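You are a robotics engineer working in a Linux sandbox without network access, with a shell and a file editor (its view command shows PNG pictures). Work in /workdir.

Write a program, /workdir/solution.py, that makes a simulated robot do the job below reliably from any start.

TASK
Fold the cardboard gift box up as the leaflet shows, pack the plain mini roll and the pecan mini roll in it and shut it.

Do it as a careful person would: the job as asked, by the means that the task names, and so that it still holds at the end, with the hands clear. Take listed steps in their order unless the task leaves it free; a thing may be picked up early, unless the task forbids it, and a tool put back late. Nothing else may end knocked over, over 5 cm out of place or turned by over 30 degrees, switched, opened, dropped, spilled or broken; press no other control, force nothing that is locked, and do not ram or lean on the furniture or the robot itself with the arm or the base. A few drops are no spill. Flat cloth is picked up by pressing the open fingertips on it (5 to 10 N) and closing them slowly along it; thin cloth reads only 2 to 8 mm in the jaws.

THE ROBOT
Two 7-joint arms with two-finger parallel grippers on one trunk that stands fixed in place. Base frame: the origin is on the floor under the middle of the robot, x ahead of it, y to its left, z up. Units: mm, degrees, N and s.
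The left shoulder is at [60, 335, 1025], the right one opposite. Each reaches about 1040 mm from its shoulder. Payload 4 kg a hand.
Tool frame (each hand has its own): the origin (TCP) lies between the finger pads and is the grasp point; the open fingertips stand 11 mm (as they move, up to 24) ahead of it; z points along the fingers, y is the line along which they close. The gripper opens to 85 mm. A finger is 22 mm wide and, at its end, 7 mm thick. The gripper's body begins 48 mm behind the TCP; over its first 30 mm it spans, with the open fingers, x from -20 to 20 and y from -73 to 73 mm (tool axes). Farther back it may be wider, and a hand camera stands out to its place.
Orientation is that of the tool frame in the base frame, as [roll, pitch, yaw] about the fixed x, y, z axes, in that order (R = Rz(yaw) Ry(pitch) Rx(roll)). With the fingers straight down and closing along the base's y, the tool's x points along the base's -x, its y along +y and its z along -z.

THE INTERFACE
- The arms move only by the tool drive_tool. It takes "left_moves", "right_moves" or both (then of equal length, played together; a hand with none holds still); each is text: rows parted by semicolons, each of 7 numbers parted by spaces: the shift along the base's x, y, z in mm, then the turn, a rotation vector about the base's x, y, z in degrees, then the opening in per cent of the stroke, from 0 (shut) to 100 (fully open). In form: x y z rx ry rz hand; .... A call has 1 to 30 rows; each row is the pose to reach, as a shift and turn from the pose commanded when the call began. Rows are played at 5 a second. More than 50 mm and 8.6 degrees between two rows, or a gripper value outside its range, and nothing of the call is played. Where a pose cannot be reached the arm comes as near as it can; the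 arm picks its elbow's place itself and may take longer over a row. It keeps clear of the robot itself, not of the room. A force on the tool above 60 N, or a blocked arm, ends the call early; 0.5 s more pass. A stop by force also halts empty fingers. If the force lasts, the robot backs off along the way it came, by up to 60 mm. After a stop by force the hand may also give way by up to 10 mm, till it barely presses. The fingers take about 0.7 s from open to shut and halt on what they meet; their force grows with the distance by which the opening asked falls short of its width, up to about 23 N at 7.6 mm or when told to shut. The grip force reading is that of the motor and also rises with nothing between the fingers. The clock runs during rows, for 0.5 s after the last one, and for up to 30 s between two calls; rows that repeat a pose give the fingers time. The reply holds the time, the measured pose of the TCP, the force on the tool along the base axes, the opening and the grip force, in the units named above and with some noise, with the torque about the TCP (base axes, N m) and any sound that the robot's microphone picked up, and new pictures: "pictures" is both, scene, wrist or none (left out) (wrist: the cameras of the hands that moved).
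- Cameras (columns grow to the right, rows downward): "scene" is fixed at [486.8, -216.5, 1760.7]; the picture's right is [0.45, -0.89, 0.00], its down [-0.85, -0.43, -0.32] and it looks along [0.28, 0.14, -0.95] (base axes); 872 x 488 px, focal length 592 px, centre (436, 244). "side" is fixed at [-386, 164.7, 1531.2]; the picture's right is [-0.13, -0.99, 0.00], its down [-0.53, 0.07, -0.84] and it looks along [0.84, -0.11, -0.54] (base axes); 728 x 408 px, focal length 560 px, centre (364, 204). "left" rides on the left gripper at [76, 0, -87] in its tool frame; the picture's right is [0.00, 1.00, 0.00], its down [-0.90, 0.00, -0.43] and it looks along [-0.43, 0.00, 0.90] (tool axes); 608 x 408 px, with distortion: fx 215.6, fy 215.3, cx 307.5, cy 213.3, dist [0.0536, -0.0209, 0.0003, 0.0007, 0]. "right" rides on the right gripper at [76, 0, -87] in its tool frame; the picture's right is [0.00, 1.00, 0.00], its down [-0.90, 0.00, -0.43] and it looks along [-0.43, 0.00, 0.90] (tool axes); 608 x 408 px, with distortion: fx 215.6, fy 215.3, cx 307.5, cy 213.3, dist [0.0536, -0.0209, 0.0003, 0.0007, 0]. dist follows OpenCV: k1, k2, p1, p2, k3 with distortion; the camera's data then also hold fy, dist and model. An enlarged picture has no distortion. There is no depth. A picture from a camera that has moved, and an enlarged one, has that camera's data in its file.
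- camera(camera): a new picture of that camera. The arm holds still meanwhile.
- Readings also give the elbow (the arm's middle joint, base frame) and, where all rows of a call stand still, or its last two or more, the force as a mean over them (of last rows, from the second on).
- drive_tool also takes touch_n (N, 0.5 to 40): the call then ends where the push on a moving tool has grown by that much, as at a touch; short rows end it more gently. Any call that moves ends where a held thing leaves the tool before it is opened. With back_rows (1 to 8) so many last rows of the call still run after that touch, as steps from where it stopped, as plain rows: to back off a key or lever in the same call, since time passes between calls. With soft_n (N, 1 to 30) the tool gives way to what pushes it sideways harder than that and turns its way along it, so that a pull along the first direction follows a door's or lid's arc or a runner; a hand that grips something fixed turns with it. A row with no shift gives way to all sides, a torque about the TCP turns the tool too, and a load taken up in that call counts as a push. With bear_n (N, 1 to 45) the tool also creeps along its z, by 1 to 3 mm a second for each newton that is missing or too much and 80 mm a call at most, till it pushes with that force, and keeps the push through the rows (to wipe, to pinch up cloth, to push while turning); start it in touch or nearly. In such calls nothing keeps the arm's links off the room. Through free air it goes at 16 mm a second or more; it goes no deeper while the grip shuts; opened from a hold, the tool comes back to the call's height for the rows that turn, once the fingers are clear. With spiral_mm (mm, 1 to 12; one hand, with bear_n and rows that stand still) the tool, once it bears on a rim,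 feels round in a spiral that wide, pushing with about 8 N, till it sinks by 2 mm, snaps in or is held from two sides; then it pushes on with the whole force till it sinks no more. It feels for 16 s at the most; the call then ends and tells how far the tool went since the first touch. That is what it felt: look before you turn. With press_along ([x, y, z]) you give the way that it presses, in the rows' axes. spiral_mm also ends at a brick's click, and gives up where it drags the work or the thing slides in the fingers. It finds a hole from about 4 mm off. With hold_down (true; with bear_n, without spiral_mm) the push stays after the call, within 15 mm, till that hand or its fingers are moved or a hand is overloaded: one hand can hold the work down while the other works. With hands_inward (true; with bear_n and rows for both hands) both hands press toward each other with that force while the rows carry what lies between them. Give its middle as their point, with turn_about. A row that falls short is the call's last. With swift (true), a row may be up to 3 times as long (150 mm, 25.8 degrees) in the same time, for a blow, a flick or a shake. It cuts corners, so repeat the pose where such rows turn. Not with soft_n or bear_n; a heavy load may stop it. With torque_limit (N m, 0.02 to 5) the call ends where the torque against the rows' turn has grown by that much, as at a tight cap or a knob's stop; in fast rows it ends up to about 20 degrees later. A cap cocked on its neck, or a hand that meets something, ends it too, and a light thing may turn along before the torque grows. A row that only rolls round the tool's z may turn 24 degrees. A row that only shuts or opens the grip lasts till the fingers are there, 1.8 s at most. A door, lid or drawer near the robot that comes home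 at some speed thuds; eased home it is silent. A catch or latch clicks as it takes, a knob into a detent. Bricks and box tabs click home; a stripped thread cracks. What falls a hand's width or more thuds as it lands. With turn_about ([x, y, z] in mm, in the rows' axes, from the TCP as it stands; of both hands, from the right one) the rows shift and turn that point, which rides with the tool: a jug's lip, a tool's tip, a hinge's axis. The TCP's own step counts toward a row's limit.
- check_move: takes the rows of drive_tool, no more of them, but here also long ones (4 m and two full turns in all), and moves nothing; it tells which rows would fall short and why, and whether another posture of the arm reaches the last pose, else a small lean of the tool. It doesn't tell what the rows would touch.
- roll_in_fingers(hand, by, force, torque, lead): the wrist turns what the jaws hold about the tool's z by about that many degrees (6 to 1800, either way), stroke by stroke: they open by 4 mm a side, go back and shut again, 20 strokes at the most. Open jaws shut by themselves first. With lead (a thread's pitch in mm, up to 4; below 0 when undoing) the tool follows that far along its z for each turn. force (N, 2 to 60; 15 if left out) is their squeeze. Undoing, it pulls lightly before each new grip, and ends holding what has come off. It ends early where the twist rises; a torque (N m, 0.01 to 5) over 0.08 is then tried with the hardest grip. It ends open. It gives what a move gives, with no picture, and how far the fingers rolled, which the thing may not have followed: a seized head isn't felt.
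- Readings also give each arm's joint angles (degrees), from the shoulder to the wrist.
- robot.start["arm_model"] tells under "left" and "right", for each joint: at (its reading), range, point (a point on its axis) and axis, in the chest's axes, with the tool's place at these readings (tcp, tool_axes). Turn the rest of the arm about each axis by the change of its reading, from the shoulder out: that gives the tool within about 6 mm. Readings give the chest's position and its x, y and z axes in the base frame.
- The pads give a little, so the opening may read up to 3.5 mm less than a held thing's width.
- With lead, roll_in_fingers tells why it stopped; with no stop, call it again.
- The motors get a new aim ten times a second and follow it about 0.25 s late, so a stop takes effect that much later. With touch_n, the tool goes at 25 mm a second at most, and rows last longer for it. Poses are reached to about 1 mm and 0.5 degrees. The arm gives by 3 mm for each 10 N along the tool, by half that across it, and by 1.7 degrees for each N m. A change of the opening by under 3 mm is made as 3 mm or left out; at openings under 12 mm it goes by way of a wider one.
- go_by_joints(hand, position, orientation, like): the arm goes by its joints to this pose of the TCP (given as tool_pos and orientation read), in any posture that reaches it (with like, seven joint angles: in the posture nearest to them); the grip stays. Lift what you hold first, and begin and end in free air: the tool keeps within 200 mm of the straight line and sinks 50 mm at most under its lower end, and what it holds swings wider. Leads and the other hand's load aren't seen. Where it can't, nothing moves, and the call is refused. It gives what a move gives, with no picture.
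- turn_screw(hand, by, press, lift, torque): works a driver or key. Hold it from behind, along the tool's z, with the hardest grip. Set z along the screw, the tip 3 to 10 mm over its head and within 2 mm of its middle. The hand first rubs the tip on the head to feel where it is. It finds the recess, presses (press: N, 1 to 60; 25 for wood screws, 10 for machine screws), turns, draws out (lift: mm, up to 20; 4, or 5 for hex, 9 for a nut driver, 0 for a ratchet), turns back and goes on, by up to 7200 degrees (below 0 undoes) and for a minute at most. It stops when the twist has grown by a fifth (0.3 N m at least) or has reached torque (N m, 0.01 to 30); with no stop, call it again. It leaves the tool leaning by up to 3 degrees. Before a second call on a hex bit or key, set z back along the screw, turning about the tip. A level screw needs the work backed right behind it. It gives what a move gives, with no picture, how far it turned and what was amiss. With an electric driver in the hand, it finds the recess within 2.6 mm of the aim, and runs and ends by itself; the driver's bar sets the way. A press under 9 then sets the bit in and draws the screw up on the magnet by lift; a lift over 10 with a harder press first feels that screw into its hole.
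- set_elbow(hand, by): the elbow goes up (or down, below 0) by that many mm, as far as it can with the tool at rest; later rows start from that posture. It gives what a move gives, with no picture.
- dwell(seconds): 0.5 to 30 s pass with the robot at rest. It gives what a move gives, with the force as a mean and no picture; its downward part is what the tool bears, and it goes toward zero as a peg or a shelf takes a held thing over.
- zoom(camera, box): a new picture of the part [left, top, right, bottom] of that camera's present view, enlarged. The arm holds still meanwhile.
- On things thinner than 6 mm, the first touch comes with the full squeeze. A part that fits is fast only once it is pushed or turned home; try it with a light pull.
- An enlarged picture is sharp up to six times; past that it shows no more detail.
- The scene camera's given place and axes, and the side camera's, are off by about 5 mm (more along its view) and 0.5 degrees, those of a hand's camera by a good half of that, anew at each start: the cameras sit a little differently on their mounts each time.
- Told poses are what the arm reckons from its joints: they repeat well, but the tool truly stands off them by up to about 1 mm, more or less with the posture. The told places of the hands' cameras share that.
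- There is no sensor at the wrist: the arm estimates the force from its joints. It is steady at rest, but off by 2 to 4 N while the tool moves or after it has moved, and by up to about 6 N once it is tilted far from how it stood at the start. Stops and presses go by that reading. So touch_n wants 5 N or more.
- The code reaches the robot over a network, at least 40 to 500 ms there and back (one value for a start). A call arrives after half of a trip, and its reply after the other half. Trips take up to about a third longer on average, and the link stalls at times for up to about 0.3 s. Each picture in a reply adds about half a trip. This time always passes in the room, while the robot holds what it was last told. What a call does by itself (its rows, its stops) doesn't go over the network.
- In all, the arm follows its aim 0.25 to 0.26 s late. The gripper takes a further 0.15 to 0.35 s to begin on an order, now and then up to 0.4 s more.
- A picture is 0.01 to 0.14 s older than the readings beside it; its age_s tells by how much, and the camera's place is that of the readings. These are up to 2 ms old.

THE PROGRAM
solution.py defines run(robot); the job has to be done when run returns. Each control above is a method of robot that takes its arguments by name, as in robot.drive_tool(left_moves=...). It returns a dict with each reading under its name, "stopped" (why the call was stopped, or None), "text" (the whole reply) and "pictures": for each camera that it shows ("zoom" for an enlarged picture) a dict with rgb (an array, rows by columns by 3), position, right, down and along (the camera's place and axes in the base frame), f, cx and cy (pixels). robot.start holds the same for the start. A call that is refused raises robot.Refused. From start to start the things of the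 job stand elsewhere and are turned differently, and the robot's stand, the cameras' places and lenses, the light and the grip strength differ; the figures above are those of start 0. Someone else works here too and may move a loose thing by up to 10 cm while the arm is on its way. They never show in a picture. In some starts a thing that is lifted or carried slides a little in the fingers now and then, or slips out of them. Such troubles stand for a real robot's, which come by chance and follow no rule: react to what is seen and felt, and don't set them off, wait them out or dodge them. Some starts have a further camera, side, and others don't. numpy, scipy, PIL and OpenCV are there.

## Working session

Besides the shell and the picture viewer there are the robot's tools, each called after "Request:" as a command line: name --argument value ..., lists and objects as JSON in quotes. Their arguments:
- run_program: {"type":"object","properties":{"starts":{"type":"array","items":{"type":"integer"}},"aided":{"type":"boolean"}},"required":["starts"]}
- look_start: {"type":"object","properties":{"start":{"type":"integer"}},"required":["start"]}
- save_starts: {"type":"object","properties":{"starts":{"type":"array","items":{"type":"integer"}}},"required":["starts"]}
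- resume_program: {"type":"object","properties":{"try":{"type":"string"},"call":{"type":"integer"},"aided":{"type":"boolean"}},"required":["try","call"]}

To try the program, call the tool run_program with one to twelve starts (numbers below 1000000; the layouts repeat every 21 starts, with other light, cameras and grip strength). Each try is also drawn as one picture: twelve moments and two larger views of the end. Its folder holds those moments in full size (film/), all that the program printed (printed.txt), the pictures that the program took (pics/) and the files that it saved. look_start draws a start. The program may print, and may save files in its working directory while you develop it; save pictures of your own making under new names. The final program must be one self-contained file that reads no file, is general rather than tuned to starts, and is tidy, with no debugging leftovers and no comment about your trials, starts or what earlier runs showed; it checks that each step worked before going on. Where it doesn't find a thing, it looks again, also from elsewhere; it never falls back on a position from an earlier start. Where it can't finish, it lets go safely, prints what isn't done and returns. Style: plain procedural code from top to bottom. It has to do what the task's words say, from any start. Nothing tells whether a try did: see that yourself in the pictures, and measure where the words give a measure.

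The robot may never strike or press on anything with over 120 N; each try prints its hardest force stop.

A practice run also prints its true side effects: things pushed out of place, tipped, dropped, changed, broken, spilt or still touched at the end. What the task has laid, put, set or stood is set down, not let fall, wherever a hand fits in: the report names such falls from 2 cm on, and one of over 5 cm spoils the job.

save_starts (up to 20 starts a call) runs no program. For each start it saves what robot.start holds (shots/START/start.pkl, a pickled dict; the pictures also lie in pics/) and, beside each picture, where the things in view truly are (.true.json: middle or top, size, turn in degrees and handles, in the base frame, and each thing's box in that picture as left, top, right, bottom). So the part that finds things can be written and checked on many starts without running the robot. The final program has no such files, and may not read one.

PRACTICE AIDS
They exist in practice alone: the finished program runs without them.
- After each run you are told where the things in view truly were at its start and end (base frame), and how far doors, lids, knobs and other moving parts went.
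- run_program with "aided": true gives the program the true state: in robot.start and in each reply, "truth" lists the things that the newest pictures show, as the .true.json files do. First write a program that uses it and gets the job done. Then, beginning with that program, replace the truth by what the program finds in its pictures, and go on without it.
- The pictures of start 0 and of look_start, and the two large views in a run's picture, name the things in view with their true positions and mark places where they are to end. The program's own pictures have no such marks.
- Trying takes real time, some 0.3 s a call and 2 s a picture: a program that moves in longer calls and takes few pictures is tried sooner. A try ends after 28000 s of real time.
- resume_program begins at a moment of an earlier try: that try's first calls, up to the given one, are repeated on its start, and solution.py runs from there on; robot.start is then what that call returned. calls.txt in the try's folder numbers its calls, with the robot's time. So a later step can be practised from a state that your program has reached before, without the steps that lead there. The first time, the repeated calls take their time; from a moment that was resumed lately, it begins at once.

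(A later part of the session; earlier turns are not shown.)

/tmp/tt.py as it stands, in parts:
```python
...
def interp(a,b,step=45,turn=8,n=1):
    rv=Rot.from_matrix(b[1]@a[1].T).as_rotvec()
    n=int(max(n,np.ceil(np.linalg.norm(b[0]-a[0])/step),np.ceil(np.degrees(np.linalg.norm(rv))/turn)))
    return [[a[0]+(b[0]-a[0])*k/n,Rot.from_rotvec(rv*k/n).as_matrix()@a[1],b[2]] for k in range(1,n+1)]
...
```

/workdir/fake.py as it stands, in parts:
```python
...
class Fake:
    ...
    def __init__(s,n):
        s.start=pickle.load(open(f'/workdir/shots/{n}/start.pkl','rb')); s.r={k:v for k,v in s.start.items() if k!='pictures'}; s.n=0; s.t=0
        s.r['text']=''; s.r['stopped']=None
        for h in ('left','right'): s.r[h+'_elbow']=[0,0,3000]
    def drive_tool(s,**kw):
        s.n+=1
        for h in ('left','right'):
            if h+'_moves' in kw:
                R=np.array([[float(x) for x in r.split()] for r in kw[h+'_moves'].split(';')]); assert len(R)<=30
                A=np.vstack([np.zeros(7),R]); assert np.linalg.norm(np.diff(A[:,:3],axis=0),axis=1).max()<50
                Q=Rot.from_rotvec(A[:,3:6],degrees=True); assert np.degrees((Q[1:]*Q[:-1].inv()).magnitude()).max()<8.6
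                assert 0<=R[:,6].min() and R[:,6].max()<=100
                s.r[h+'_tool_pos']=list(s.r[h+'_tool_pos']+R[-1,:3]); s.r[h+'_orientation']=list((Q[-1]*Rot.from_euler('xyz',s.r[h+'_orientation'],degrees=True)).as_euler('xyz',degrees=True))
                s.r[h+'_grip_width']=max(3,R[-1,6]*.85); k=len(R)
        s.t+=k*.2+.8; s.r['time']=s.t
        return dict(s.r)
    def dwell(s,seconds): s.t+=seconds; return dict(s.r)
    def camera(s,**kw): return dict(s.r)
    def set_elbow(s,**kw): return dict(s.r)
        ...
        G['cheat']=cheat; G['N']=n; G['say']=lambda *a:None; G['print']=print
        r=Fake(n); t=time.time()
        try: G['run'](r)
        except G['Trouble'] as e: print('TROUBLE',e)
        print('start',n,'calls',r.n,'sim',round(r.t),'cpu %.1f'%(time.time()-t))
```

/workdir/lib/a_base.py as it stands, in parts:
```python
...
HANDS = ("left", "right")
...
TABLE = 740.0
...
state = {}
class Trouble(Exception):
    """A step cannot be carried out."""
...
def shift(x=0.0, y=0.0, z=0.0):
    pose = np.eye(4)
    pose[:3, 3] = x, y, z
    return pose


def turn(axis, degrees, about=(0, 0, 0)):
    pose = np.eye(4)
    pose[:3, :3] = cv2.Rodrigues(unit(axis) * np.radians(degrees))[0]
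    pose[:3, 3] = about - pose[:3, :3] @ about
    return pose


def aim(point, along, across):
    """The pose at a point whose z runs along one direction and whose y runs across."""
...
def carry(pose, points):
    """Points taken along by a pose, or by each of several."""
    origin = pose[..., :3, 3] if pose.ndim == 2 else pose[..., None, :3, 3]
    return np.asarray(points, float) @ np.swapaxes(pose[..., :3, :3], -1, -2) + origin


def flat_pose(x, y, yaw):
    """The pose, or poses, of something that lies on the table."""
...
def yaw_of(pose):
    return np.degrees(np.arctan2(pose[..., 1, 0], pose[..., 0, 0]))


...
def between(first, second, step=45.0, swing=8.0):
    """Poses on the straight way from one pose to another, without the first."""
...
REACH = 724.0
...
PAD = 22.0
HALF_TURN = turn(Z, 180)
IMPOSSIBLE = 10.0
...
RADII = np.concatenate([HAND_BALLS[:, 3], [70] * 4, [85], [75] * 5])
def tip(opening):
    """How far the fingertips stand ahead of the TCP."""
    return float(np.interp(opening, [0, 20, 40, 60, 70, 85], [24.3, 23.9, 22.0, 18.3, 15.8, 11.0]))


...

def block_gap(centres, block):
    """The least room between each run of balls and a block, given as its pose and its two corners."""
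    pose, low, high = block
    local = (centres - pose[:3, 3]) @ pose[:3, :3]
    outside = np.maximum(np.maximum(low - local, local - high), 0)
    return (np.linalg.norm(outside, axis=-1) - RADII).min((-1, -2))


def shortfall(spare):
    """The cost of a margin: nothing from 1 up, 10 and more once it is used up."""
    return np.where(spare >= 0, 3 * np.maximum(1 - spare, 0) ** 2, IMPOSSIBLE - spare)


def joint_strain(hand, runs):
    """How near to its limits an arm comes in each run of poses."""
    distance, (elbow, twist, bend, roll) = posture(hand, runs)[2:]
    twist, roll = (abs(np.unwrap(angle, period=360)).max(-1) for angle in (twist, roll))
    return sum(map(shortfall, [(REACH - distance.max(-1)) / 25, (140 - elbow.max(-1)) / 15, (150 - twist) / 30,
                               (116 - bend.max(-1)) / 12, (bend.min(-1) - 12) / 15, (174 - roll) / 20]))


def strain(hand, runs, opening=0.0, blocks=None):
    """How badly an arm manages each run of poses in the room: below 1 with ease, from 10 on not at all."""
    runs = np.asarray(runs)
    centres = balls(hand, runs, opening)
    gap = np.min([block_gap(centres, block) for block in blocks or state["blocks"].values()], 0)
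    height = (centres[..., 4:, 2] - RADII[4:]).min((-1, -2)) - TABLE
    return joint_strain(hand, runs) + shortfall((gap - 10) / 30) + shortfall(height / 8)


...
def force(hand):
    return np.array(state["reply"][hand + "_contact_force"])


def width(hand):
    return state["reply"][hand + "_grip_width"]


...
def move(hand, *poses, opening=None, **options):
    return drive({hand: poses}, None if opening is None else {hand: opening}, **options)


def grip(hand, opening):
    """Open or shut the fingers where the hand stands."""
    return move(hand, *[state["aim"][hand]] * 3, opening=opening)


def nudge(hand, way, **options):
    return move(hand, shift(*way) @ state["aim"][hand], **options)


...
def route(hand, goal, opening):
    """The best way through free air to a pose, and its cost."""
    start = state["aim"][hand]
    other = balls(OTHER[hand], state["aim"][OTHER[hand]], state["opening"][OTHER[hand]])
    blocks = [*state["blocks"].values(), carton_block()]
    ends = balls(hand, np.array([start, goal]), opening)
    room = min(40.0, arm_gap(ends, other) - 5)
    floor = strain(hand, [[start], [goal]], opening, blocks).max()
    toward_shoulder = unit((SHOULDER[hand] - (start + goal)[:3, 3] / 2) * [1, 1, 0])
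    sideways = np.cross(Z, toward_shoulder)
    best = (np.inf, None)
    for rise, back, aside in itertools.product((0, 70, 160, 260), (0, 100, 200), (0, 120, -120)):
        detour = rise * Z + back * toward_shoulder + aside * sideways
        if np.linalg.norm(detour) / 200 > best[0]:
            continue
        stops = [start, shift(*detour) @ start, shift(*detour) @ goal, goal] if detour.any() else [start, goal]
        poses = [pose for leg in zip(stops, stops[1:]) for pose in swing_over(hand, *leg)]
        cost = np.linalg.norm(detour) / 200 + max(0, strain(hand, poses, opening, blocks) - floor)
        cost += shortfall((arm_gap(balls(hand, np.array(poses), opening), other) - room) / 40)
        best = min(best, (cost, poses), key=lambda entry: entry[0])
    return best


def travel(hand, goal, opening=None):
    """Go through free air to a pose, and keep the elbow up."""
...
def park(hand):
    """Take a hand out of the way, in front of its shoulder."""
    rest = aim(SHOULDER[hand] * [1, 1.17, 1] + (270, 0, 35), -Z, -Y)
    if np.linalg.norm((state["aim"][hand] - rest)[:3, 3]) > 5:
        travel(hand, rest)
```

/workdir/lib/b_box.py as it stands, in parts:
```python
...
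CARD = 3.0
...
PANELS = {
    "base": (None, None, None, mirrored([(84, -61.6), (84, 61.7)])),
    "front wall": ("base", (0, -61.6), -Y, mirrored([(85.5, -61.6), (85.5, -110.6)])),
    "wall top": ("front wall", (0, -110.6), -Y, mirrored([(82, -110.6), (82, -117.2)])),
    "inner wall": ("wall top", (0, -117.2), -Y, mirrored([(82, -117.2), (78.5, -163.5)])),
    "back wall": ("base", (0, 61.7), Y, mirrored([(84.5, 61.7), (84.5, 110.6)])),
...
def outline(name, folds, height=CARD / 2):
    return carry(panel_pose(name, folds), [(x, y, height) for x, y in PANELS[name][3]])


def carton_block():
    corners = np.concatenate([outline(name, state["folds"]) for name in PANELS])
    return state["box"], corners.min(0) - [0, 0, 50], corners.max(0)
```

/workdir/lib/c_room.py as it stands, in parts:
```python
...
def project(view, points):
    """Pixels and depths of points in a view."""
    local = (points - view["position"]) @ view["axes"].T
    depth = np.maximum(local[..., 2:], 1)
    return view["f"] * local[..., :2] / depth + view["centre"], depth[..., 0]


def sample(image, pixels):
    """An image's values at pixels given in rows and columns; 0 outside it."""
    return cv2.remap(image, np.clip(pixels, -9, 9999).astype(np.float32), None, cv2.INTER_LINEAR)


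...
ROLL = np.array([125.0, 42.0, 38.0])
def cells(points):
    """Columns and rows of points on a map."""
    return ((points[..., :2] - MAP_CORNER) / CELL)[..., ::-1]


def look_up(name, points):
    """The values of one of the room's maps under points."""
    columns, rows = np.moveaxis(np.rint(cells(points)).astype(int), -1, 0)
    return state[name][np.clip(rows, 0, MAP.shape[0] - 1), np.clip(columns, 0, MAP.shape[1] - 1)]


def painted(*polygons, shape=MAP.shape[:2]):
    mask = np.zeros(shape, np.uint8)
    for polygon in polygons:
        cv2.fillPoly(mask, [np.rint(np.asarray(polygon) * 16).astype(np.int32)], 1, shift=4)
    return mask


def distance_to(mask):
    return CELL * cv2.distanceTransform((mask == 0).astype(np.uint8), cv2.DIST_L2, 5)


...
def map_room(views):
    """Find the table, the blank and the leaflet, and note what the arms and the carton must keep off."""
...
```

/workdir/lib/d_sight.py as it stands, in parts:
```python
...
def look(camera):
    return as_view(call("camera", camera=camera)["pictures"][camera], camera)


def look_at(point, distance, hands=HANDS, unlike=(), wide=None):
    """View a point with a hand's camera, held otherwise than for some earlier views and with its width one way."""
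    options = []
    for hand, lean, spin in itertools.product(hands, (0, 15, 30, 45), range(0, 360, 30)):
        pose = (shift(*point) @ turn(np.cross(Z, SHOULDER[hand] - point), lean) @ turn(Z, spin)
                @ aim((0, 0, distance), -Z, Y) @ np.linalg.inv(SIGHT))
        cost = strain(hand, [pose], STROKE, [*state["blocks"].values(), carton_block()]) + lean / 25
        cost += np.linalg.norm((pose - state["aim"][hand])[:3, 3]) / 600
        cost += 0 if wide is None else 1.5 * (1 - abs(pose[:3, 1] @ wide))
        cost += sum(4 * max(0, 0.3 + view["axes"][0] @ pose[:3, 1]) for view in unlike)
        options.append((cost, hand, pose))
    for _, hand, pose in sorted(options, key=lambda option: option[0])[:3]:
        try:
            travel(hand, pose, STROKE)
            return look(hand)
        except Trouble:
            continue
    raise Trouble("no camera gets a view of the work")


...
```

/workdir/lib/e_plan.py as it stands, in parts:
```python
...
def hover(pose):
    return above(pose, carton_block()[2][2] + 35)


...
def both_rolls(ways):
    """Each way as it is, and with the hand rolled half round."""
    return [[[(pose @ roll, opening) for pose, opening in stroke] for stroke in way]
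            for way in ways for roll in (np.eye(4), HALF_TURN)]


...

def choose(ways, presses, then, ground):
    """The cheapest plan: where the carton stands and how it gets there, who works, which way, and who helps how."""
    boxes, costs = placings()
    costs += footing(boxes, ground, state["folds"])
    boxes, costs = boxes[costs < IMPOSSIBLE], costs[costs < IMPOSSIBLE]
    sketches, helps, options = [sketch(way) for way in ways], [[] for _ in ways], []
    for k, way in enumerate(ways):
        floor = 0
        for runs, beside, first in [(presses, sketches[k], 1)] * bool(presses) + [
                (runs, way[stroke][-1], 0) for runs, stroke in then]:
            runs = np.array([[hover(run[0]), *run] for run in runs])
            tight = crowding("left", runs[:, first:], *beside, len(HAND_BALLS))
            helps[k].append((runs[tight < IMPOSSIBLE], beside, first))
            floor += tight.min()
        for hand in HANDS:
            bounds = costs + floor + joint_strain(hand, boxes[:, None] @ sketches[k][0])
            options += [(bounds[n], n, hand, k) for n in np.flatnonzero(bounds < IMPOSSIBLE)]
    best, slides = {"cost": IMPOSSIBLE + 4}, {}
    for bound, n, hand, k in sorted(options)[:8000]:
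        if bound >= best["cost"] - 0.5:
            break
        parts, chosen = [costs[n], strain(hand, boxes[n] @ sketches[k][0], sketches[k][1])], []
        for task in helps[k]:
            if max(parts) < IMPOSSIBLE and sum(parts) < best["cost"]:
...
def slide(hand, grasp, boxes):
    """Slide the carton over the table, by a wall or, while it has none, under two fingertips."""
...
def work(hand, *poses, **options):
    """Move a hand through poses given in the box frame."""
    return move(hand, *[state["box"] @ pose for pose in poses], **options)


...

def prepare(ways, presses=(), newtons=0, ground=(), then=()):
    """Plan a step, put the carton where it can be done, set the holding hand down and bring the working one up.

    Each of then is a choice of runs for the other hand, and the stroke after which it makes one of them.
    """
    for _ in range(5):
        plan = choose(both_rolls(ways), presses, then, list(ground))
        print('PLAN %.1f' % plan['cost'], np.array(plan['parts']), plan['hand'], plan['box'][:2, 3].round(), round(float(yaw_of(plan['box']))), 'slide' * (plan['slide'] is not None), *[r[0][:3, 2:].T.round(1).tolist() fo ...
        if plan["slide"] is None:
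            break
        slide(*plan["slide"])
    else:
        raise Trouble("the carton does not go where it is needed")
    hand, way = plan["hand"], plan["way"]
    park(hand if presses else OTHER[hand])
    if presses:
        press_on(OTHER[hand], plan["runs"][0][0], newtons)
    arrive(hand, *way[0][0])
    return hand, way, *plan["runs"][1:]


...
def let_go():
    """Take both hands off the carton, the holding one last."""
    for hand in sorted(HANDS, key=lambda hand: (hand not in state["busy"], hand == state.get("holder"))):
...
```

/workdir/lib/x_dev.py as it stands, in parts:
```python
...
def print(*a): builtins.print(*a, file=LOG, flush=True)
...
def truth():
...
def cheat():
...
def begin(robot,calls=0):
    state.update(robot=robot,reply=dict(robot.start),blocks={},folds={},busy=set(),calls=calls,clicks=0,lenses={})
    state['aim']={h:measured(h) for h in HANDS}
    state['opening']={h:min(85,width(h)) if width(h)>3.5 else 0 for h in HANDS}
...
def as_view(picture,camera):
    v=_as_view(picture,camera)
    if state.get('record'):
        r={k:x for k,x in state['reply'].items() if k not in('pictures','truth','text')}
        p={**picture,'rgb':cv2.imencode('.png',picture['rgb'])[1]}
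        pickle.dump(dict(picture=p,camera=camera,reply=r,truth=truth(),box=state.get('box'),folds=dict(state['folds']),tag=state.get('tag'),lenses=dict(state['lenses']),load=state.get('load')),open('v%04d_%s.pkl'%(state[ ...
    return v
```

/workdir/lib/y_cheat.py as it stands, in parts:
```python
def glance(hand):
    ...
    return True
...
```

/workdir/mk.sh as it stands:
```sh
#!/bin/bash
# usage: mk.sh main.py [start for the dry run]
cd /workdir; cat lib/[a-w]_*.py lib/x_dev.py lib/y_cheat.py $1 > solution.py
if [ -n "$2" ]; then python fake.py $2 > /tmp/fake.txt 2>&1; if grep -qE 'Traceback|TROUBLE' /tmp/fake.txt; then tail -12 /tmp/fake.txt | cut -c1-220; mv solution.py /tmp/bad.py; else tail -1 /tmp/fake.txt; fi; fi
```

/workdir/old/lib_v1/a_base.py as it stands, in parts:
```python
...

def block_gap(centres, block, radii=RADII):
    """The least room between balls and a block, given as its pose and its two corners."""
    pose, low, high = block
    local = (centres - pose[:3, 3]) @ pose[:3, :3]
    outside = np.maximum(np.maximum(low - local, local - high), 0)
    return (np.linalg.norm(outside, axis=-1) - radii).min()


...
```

```bash
cd /workdir; cat > /tmp/c.py <<'E'
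import pickle,sys,glob,json
exec(''.join(open(f).read() for f in sorted(glob.glob('/workdir/lib/[a-d]_*.py'))))
tiles=[]
for n in range(21):
    s=pickle.load(open(f'/workdir/shots/{n}/start.pkl','rb')); state.clear(); state['reply']=s; state['lenses']={}
    T={t['name']:t for f in glob.glob(f'/workdir/shots/{n}/pics/*.true.json') for t in (lambda d:d if isinstance(d,list) else d.get('things',d))(json.load(open(f)))}
    a,b=[T[k+' mini roll'] for k in('plain','pecan')]; M=flat_pose(*(np.add(a['centre'],b['centre'])/2)[:2],a['yaw'])
    G=carry(M,np.dstack([*np.mgrid[-60:60:1.25,-190:190:1.25][::-1],np.full((96,304),30)]))
    row=[]
    for c in ('scene','side'):
        if c not in s['pictures']: row+=[np.zeros((96,304,3))]*2; continue
        v=as_view(s['pictures'][c],c); P=project(v,G)[0]; im=sample(v['rgb'],P); 
        r,g,bl=im.transpose(2,0,1)
        row+=[im,cv2.applyColorMap(np.clip(-sample(v['blue'],P)*255,0,255).astype(np.uint8),cv2.COLORMAP_JET)[...,::-1]]
    tiles.append(np.hstack(row))
cv2.imwrite('/workdir/my/v2.png',np.vstack(tiles[:12]).astype(np.uint8)[...,::-1])
E
python /tmp/c.py
```

```text
(no output)
```

View /workdir/my/v2.png

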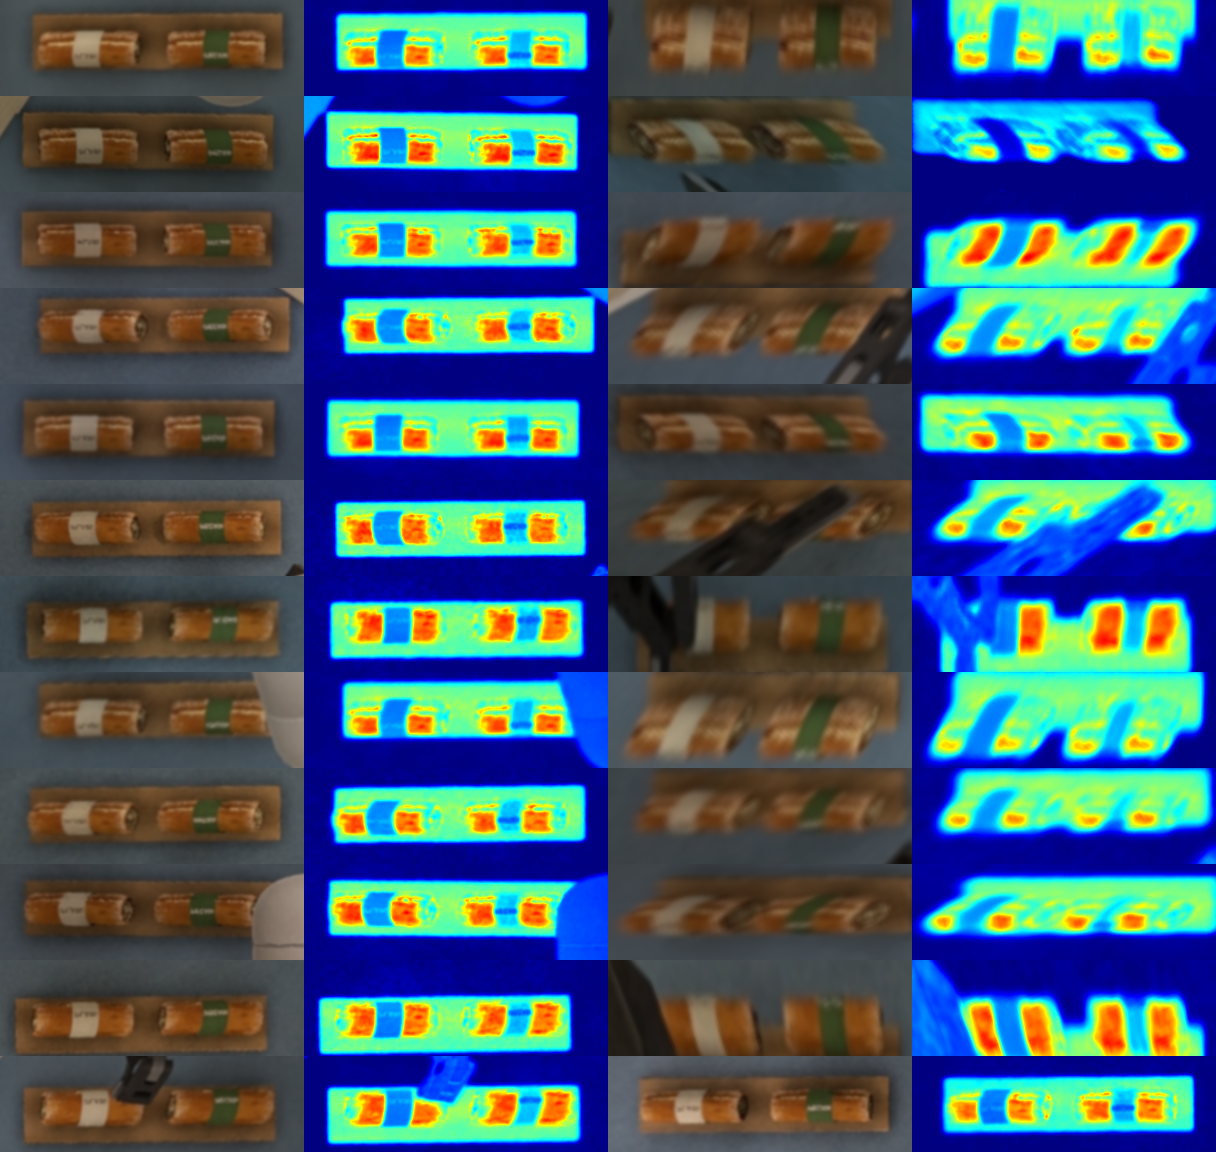

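```bash
cd /workdir; python - <<'E'
p='lib/b_box.py'; s=open(p).read()
s=s[:s.index("def carton_block():")]+'''def carton_blocks():
    """Two blocks that hold the carton as it is folded now: one round the tray and one round the lid."""
    lid = ["back wall", "lid", "flap", "left wing", "right wing"]
    parts = [np.concatenate([outline(name, state["folds"]) for name in PANELS if (name in lid) == half])
             for half in (False, True)]
    return [(state["box"], corners.min(0) - [0, 0, 50], corners.max(0)) for corners in parts]


def carton_top():
    return max(high[2] for _, _, high in carton_blocks())


def obstacles():
    return [*state["blocks"].values(), *carton_blocks()]
'''
open(p,'w').write(s)
p='lib/a_base.py'; s=open(p).read()
s=s.replace('blocks = [*state["blocks"].values(), carton_block()]','blocks = obstacles()')
s=s.replace('''def block_gap(centres, block):''','''def block_gap(centres, block, radii=RADII):''').replace("axis=-1) - RADII).min((-1, -2))\n\n\ndef shortfall","axis=-1) - radii).min((-1, -2))\n\n\ndef shortfall")
s=s.replace('''        best = min(best, (cost, poses), key=lambda entry: entry[0])
''','''        if hand in state["loads"]:
            load = carry(np.array(poses), state["loads"][hand])
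            cost += shortfall((min(block_gap(load, block, 21) for block in blocks) - 4) / 12)
        best = min(best, (cost, poses), key=lambda entry: entry[0])
''')
open(p,'w').write(s)
p='lib/d_sight.py'; s=open(p).read()
s=s.replace('[*state["blocks"].values(), carton_block()]','obstacles()')
open(p,'w').write(s)
p='lib/e_plan.py'; s=open(p).read()
s=s.replace('carton_block()[2][2]','carton_top()')
s=s.replace('def choose(ways, presses, then, ground):','def choose(ways, presses, then, ground, hands):').replace('''        for hand in HANDS:
            bounds =''','''        for hand in hands:
            bounds =''')
old=s[s.index("def prepare("):s.index('    hand, way = plan["hand"], plan["way"]')]
s=s.replace(old,'''def arrange(ways, presses=(), then=(), ground=(), hands=HANDS):
    """Plan a step, and put the carton where it can be done."""
    for _ in range(5):
        plan = choose(ways, presses, then, list(ground), hands)
        print('PLAN %.1f' % plan['cost'], np.array(plan['parts']), plan['hand'], plan['box'][:2, 3].round(), round(float(yaw_of(plan['box']))), 'slide' * (plan['slide'] is not None))
        if plan["slide"] is None:
            return plan
        slide(*plan["slide"])
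    raise Trouble("the carton does not go where it is needed")


def prepare(ways, presses=(), newtons=0, ground=(), then=()):
    """Arrange a step, set the holding hand down and bring the working one up.

    Each of then is a choice of runs for the other hand, and the stroke after which it makes one of them.
    """
    plan = arrange(both_rolls(ways), presses, then, ground)
''')
open(p,'w').write(s)
p='lib/x_dev.py'; s=open(p).read()
s=s.replace("lenses={})","lenses={},loads={})").replace("load=state.get('load')","loads=dict(state['loads'])")
open(p,'w').write(s)
E
cat > lib/g_rolls.py <<'E'


# ---------------------------------------------------------------- the rolls
# A roll's frame lies on the table under its middle, with x along it.

ROLL_CORE = np.array([(x, 0, 0) for x in (-42, 0, 42)], float)
BOARD = 8.0


def note_roll(name, roll):
    """Remember where a roll lies, so that the hands and the carton keep off it."""
    state["blocks"][name] = (roll, -ROLL / 2, ROLL / 2)
    corners = carry(roll, ROLL / 2 * [(-1, -1, 0), (-1, 1, 0), (1, 1, 0), (1, -1, 0)])
    state["free"] = np.minimum(state["free"], distance_to(painted(cells(corners))))


def roll_grasps(crosses, alongs):
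    """Grasps that lean across a roll and along it, each with its cost, its way in, and the openings before and in it."""
    grasps = []
    for cross, along, spin in itertools.product(crosses, alongs, (0, 180)):
        cos, sin = np.cos(np.radians(cross)), abs(np.sin(np.radians(cross)))
        opening = np.interp(abs(cross), (10, 30, 55), (58, 50, 44))
        short = max(-9, ((opening / 2 + 7) * sin - 17) / cos)
        pose = (turn(X, cross) @ shift(-along / 8, 0, short + PAD / 2 * abs(np.sin(np.radians(along))))
                @ turn(Y, along) @ aim((0, 0, tip(36)), -Z, Y) @ turn(Z, spin))
        grasps.append({"cost": abs(cross) / 8 + abs(along) / 30, "pose": pose, "way": turn(X, cross)[:3, 2],
                       "open": opening, "shut": 2 * np.sqrt(400 - max(short, 0) ** 2) - 5.5})
    return grasps


def best_grasp(name, roll, grasps):
    """The cost, the hand and the grasp with which a roll is best picked up."""
    blocks = [block for block in obstacles() if block is not state["blocks"].get(name)]
    runs = np.array([[shift(*(grasp["way"] * far)) @ grasp["pose"] for far in (0, 50)] for grasp in grasps])
    costs = [strain(hand, roll @ runs, 50, blocks, reach=731) + [grasp["cost"] for grasp in grasps] for hand in HANDS]
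    side, k = np.unravel_index(np.argmin(costs), np.shape(costs))
    return costs[side][k] - grasps[k]["cost"], HANDS[side], grasps[k]


def squeezed(hand):
    return state["reply"][hand + "_grip_force"]


def pick_up(name, roll, hand, grasp):
    """Take a roll lightly enough not to dent it, and raise it a little."""
    before = shift(*(grasp["way"] * 50)) @ grasp["pose"]
    travel(hand, shift(z=25) @ roll @ before, grasp["open"])
    state["busy"].add(hand)
    roll = check_roll(name, roll, hand)
    move(hand, roll @ before)
    move(hand, roll @ grasp["pose"], step=12)
    for opening in grasp["shut"] - np.array([0, 3.2, 6.4]):
        grip(hand, opening)
        print('   grip %.1f'%opening, width(hand), squeezed(hand), force(hand))
        if squeezed(hand) > 2.7:
            break
    nudge(hand, 10 * Z, step=4)
    if squeezed(hand) < 1.5:
        grip(hand, grasp["open"])
        raise Trouble("the fingers did not get the %s roll" % name)
    del state["blocks"][name]
    state["loads"][hand] = carry(np.linalg.inv(grasp["pose"]), ROLL_CORE)


def set_down(name, hand, pose, opening, way):
    """Lower a roll to where the hand is to leave it, and draw the fingers off."""
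    if squeezed(hand) < 1.2:
        raise Trouble("the %s roll slipped out" % name)
    move(hand, shift(z=8) @ pose, step=20)
    move(hand, pose, step=4)
    print('   down', width(hand), squeezed(hand), force(hand))
    grip(hand, opening)
    del state["loads"][hand]
    nudge(hand, 55 * way, step=15)


def bring_nearer(name, roll):
    """Move a roll that is too far off to be taken from above to a nearer place on the table."""
    cost, hand, grasp = best_grasp(name, roll, roll_grasps([0] + [s * a for a in range(10, 60, 5) for s in (-1, 1)],
                                                           range(-45, 46, 15)))
    if cost >= IMPOSSIBLE:
        raise Trouble("the %s roll is out of reach" % name)
    places = np.mgrid[-300:301:30, -300:301:30, -40:41:20].reshape(3, -1).T
    goals = shift(z=19) @ flat_pose(*(places + (*roll[:2, 3], yaw_of(roll))).T)
    room = np.minimum(look_up("free", carry(goals, ROLL_CORE)), look_up("inside", carry(goals, ROLL_CORE))).min(-1)
    costs = np.linalg.norm(places / (200, 200, 60), axis=1) + shortfall((room - 30) / 40)
    blocks = [block for block in obstacles() if block is not state["blocks"].get(name)]
    best = (IMPOSSIBLE, None)
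    for k in np.argsort(costs):
        if costs[k] > best[0] - 0.3:
            break
        way = np.array(between(roll, goals[k], 25)) @ shift(z=10)
        cost = costs[k] + strain(hand, np.r_[way[len(way) // 2:], [goals[k]]] @ grasp["pose"], 50, blocks, reach=731)
        cost += shortfall((min(block_gap(carry(way, ROLL_CORE), block, 21) for block in blocks) - 10) / 20)
        if cost < best[0]:
            later, _, again = best_grasp(name, goals[k], roll_grasps([0], (-15, 0, 15)))
            best = min(best, (cost + later + again["cost"], goals[k]), key=lambda entry: entry[0])
    if best[1] is None:
        raise Trouble("there is no nearer place for the %s roll" % name)
    print('NEARER', hand, cost, roll[:2,3], yaw_of(roll), '->', best[0], best[1][:2,3], yaw_of(best[1]), grasp)
    pick_up(name, roll, hand, grasp)
    pose = best[1] @ grasp["pose"]
    move(hand, shift(z=max(10, (state["aim"][hand] - pose)[2, 3])) @ pose, step=14, swing=4)
    set_down(name, hand, pose, grasp["open"], best[1][:3, :3] @ grasp["way"])
    note_roll(name, best[1])


def pack_roll(name, place):
    """Lay a roll in the carton, so far behind its middle."""
    for _ in range(3):
        roll = find_roll(name)
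        cost, hand, grasp = best_grasp(name, roll, roll_grasps((0, -10, 10), range(-30, 31, 15)))
        if cost < 4:
            break
        bring_nearer(name, roll)
        let_go()
    else:
        raise Trouble("the %s roll does not come within reach" % name)
    print('DIRECT', hand, cost, grasp)
    ways = [[[(shift(0, y, z) @ turn(Z, spin) @ grasp["pose"], 42)
              for y, z in ((-25, 95), (place, 95), (place, CARD + 20))]] for spin in (0, 180)]
    (before, over, down), = [[pose for pose, _ in stroke] for stroke in arrange(ways, hands=[hand])["way"]]
    pick_up(name, roll, hand, grasp)
    nudge(hand, 58 * Z, step=15)
    travel(hand, state["box"] @ before)
    if not glance(hand):
        raise Trouble("the carton is not where it was")
    work(hand, over, step=20)
    set_down(name, hand, state["box"] @ down, 42, Z)
E
python - <<'E'
p='/workdir/lib/a_base.py'; s=open(p).read()
s=s.replace("def joint_strain(hand, runs):","def joint_strain(hand, runs, reach=REACH):").replace("[(REACH - distance.max(-1)) / 25,","[(reach - distance.max(-1)) / 25,")
s=s.replace("def strain(hand, runs, opening=0.0, blocks=None):","def strain(hand, runs, opening=0.0, blocks=None, reach=REACH):").replace("return joint_strain(hand, runs) + shortfall((gap","return joint_strain(hand, runs, reach) + shortfall((gap")
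open(p,'w').write(s)
E
cat >> lib/y_cheat.py <<'E'
def troll(name):
    t=truth().get(name+' mini roll') or state.setdefault('rolls',{})[name]; state.setdefault('rolls',{})[name]=t
    print('   roll',name,t['centre'],t['yaw'],t['tilt'])
    return shift(z=t['centre'][2]-TABLE)@flat_pose(*t['centre'][:2],t['yaw'])
def find_roll(name):
    look('scene'); r=troll(name); look_at(r[:3,3],230); r=troll(name); note_roll(name,r); return r
def check_roll(name,roll,hand):
    look(hand); r=troll(name)
    return r if r[:3,0]@roll[:3,0]>0 else r@HALF_TURN
E
cat > src/e32.py <<'E'
def run(robot):
    begin(robot); cheat(); state['record']=True
    map_room([as_view(p,c) for c,p in robot.start['pictures'].items()]); cheat()
    for n in ('plain','pecan'): note_roll(n,troll(n))
    park('left'); park('right')
    for n,v in (('plain',33),('pecan',-14)):
        try: pack_roll(n,v); let_go(); look('scene'); print(carry(np.linalg.inv(state['box']),troll(n)[:3,3]))
        except Trouble as e: print('TROUBLE',e); return
E
sed -n 1,40p fake.py | grep -n "def camera"; python - <<'E'
p='/workdir/fake.py'; s=open(p).read()
s=s.replace("    def camera(s,**kw): return dict(s.r)","    def camera(s,camera): return {**s.r,'pictures':{camera:s.start['pictures'][camera]}}")
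s=s.replace("s.r['text']=''; s.r['stopped']=None","""s.r['text']=''; s.r['stopped']=None
        import glob,json
        T={t['name']:t for f in glob.glob(f'/workdir/shots/{n}/pics/*.true.json') for t in (lambda d:d if isinstance(d,list) else d.get('things',d))(json.load(open(f)))}
        s.rolls={k:T[k+' mini roll'] for k in('plain','pecan')}""")
s=s.replace("s.r[h+'_grip_width']=max(3,R[-1,6]*.85); k=len(R)","s.r[h+'_grip_width']=max(3,R[-1,6]*.85); k=len(R); s.r[h+'_grip_force']=3")
s=s.replace("        r=Fake(n); t=time.time()","""        r=Fake(n); t=time.time()
        def troll(name):
            t=r.rolls[name]; b=G['state']['blocks'].get(name)
            return b[0] if b else G['shift'](z=27)@G['flat_pose'](*t['centre'][:2],t['yaw'])
        G['troll']=troll; G['as_view']=G['_as_view']""")
open(p,'w').write(s)
E
./mk.sh src/e32.py 16; cat /tmp/fake.txt | cut -c1-200
```

```text
22:    def camera(s,**kw): return dict(s.r)
start 16 calls 88 sim 171 cpu 3.8
NEARER right 23.397430584270776 [ 978. -135.] 85.0 -> 1.7552042885439012 [ 738. -135.] 125.00000000000001 {'cost': 5.5, 'pose': array([[-1. ,  0. ,  0.3, -3.9],
       [-0.2,  0.8, -0.6, 18.1],
       [-0.2, -0.6, -0.7, 21.5],
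       [ 0. ,  0. ,  0. ,  1. ]]), 'way': array([0. , 0.6, 0.8]), 'open': np.float64(47.6), 'shut': np.float64(33.82736340181054)}
   grip 33.8 33.83 3 [0. 0. 0.]
   down 33.83 3 [0. 0. 0.]
DIRECT right 0.3817227872997594 {'cost': 0.0, 'pose': array([[-1. ,  0. ,  0. ,  0. ],
       [ 0. ,  1. ,  0. ,  0. ],
       [ 0. ,  0. , -1. , 13.4],
       [ 0. ,  0. ,  0. ,  1. ]]), 'way': array([0., 0., 1.]), 'open': np.float64(58.0), 'shut': np.float64(34.5)}
PLAN 4.4 [4.2 0.1] right [525. 170.] -132 slide
PLAN 0.1 [0.  0.1] right [525. 170.] -132 
   grip 34.5 34.5015 3 [0. 0. 0.]
   down 34.5015 3 [0. 0. 0.]
[-76.5 540.7  27. ]
NEARER left 25.46777267159385 [992.  24.] 85.0 -> 8.122000339164972 [ 812. -216.] 65.0 {'cost': 6.875, 'pose': array([[-1. ,  0. ,  0. ,  0. ],
       [ 0. ,  0.6, -0.8, 28. ],
       [ 0. , -0.8, -0.6, 19.6],
       [ 0. ,  0. ,  0. ,  1. ]]), 'way': array([0. , 0.8, 0.6]), 'open': np.float64(44.0), 'shut': np.float64(26.828678361501304)}
   grip 26.8 26.825999999999997 3 [0. 0. 0.]
   down 26.825999999999997 3 [0. 0. 0.]
DIRECT right 0.0 {'cost': 1.0, 'pose': array([[-0.9,  0. ,  0.5, -7.4],
       [ 0. ,  1. ,  0. ,  0. ],
       [-0.5,  0. , -0.9, 15.9],
       [ 0. ,  0. ,  0. ,  1. ]]), 'way': array([0., 0., 1.]), 'open': np.float64(58.0), 'shut': np.float64(34.5)}
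PLAN 5.3 [5.  0.1] right [705. 125.] -132 slide
PLAN 0.5 [0.4 0.1] right [705. 125.] -132 
   grip 34.5 34.5015 3 [0. 0. 0.]
   down 34.5015 3 [0. 0. 0.]
[-117.   280.9   27. ]
start 16 calls 88 sim 171 cpu 3.8
```

```bash
cd /workdir && ls && ls lib src && wc -l lib/*.py && cat mk.sh all.sh last.sh
```

```text
all.sh
fake.py
last.sh
lib
log.txt
mk.sh
my
old
pics
runs
shots
solution.py
src
start0
t_room.py
lib:
a_base.py
b_box.py
c_room.py
d_sight.py
e_plan.py
f_ops.py
g_rolls.py
x_dev.py
y_cheat.py

src:
e1.py
e10.py
e11.py
e12.py
e13.py
e14.py
e15.py
e16.py
e17.py
e18.py
e19.py
e2.py
e20.py
e21.py
e22.py
e23.py
e24.py
e25.py
e26.py
e27.py
e28.py
e29.py
e3.py
e30.py
e31.py
e32.py
e4.py
e5.py
e6.py
e7.py
e8.py
e9.py
xfold.py
xkin.py
xlib.py
  343 lib/a_base.py
   61 lib/b_box.py
  165 lib/c_room.py
  125 lib/d_sight.py
  260 lib/e_plan.py
  252 lib/f_ops.py
  129 lib/g_rolls.py
   58 lib/x_dev.py
   25 lib/y_cheat.py
 1418 total
#!/bin/bash
# usage: mk.sh main.py [start for the dry run]
cd /workdir; cat lib/[a-w]_*.py lib/x_dev.py lib/y_cheat.py $1 > solution.py
if [ -n "$2" ]; then python fake.py $2 > /tmp/fake.txt 2>&1; if grep -qE 'Traceback|TROUBLE' /tmp/fake.txt; then tail -12 /tmp/fake.txt | cut -c1-220; mv solution.py /tmp/bad.py; else tail -1 /tmp/fake.txt; fi; fi
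#!/bin/bash
# dry run of solution.py on layouts; compact summary
cd /workdir; L=${@:-$(seq 0 20)}
echo $L | tr ' ' '\n' | OMP_NUM_THREADS=1 OPENBLAS_NUM_THREADS=1 xargs -P2 -I{} sh -c 'python fake.py {} > /tmp/f{}.txt 2>&1'
python - $L <<'PY'
import sys,re
for n in sys.argv[1:]:
    out=[];T=open(f'/tmp/f{n}.txt').read()
    for b in T.split('== ')[1:]:
        P=[l for l in b.split('\n') if l.startswith('PLAN')]
        out.append('%s%s%s'%('*'*(len(P)-1),P[-1].split()[1].split('.')[0],re.search('left|right',P[-1])[0][0]) if P else '--')
    print(n,' '.join(out),'|',' '.join(l[:90] for l in T.split('\n') if re.match('TROUBLE|.*Error',l)),T.strip().split('\n')[-1].split('calls')[-1])
PY
#!/bin/bash
cd /workdir; d=$(ls -dt runs/* | head -1); echo $d $(tail -1 $d/calls.txt); cat $d/log.txt | grep -Ev "${1:-^XX}"; tail -2 $d/printed.txt
```

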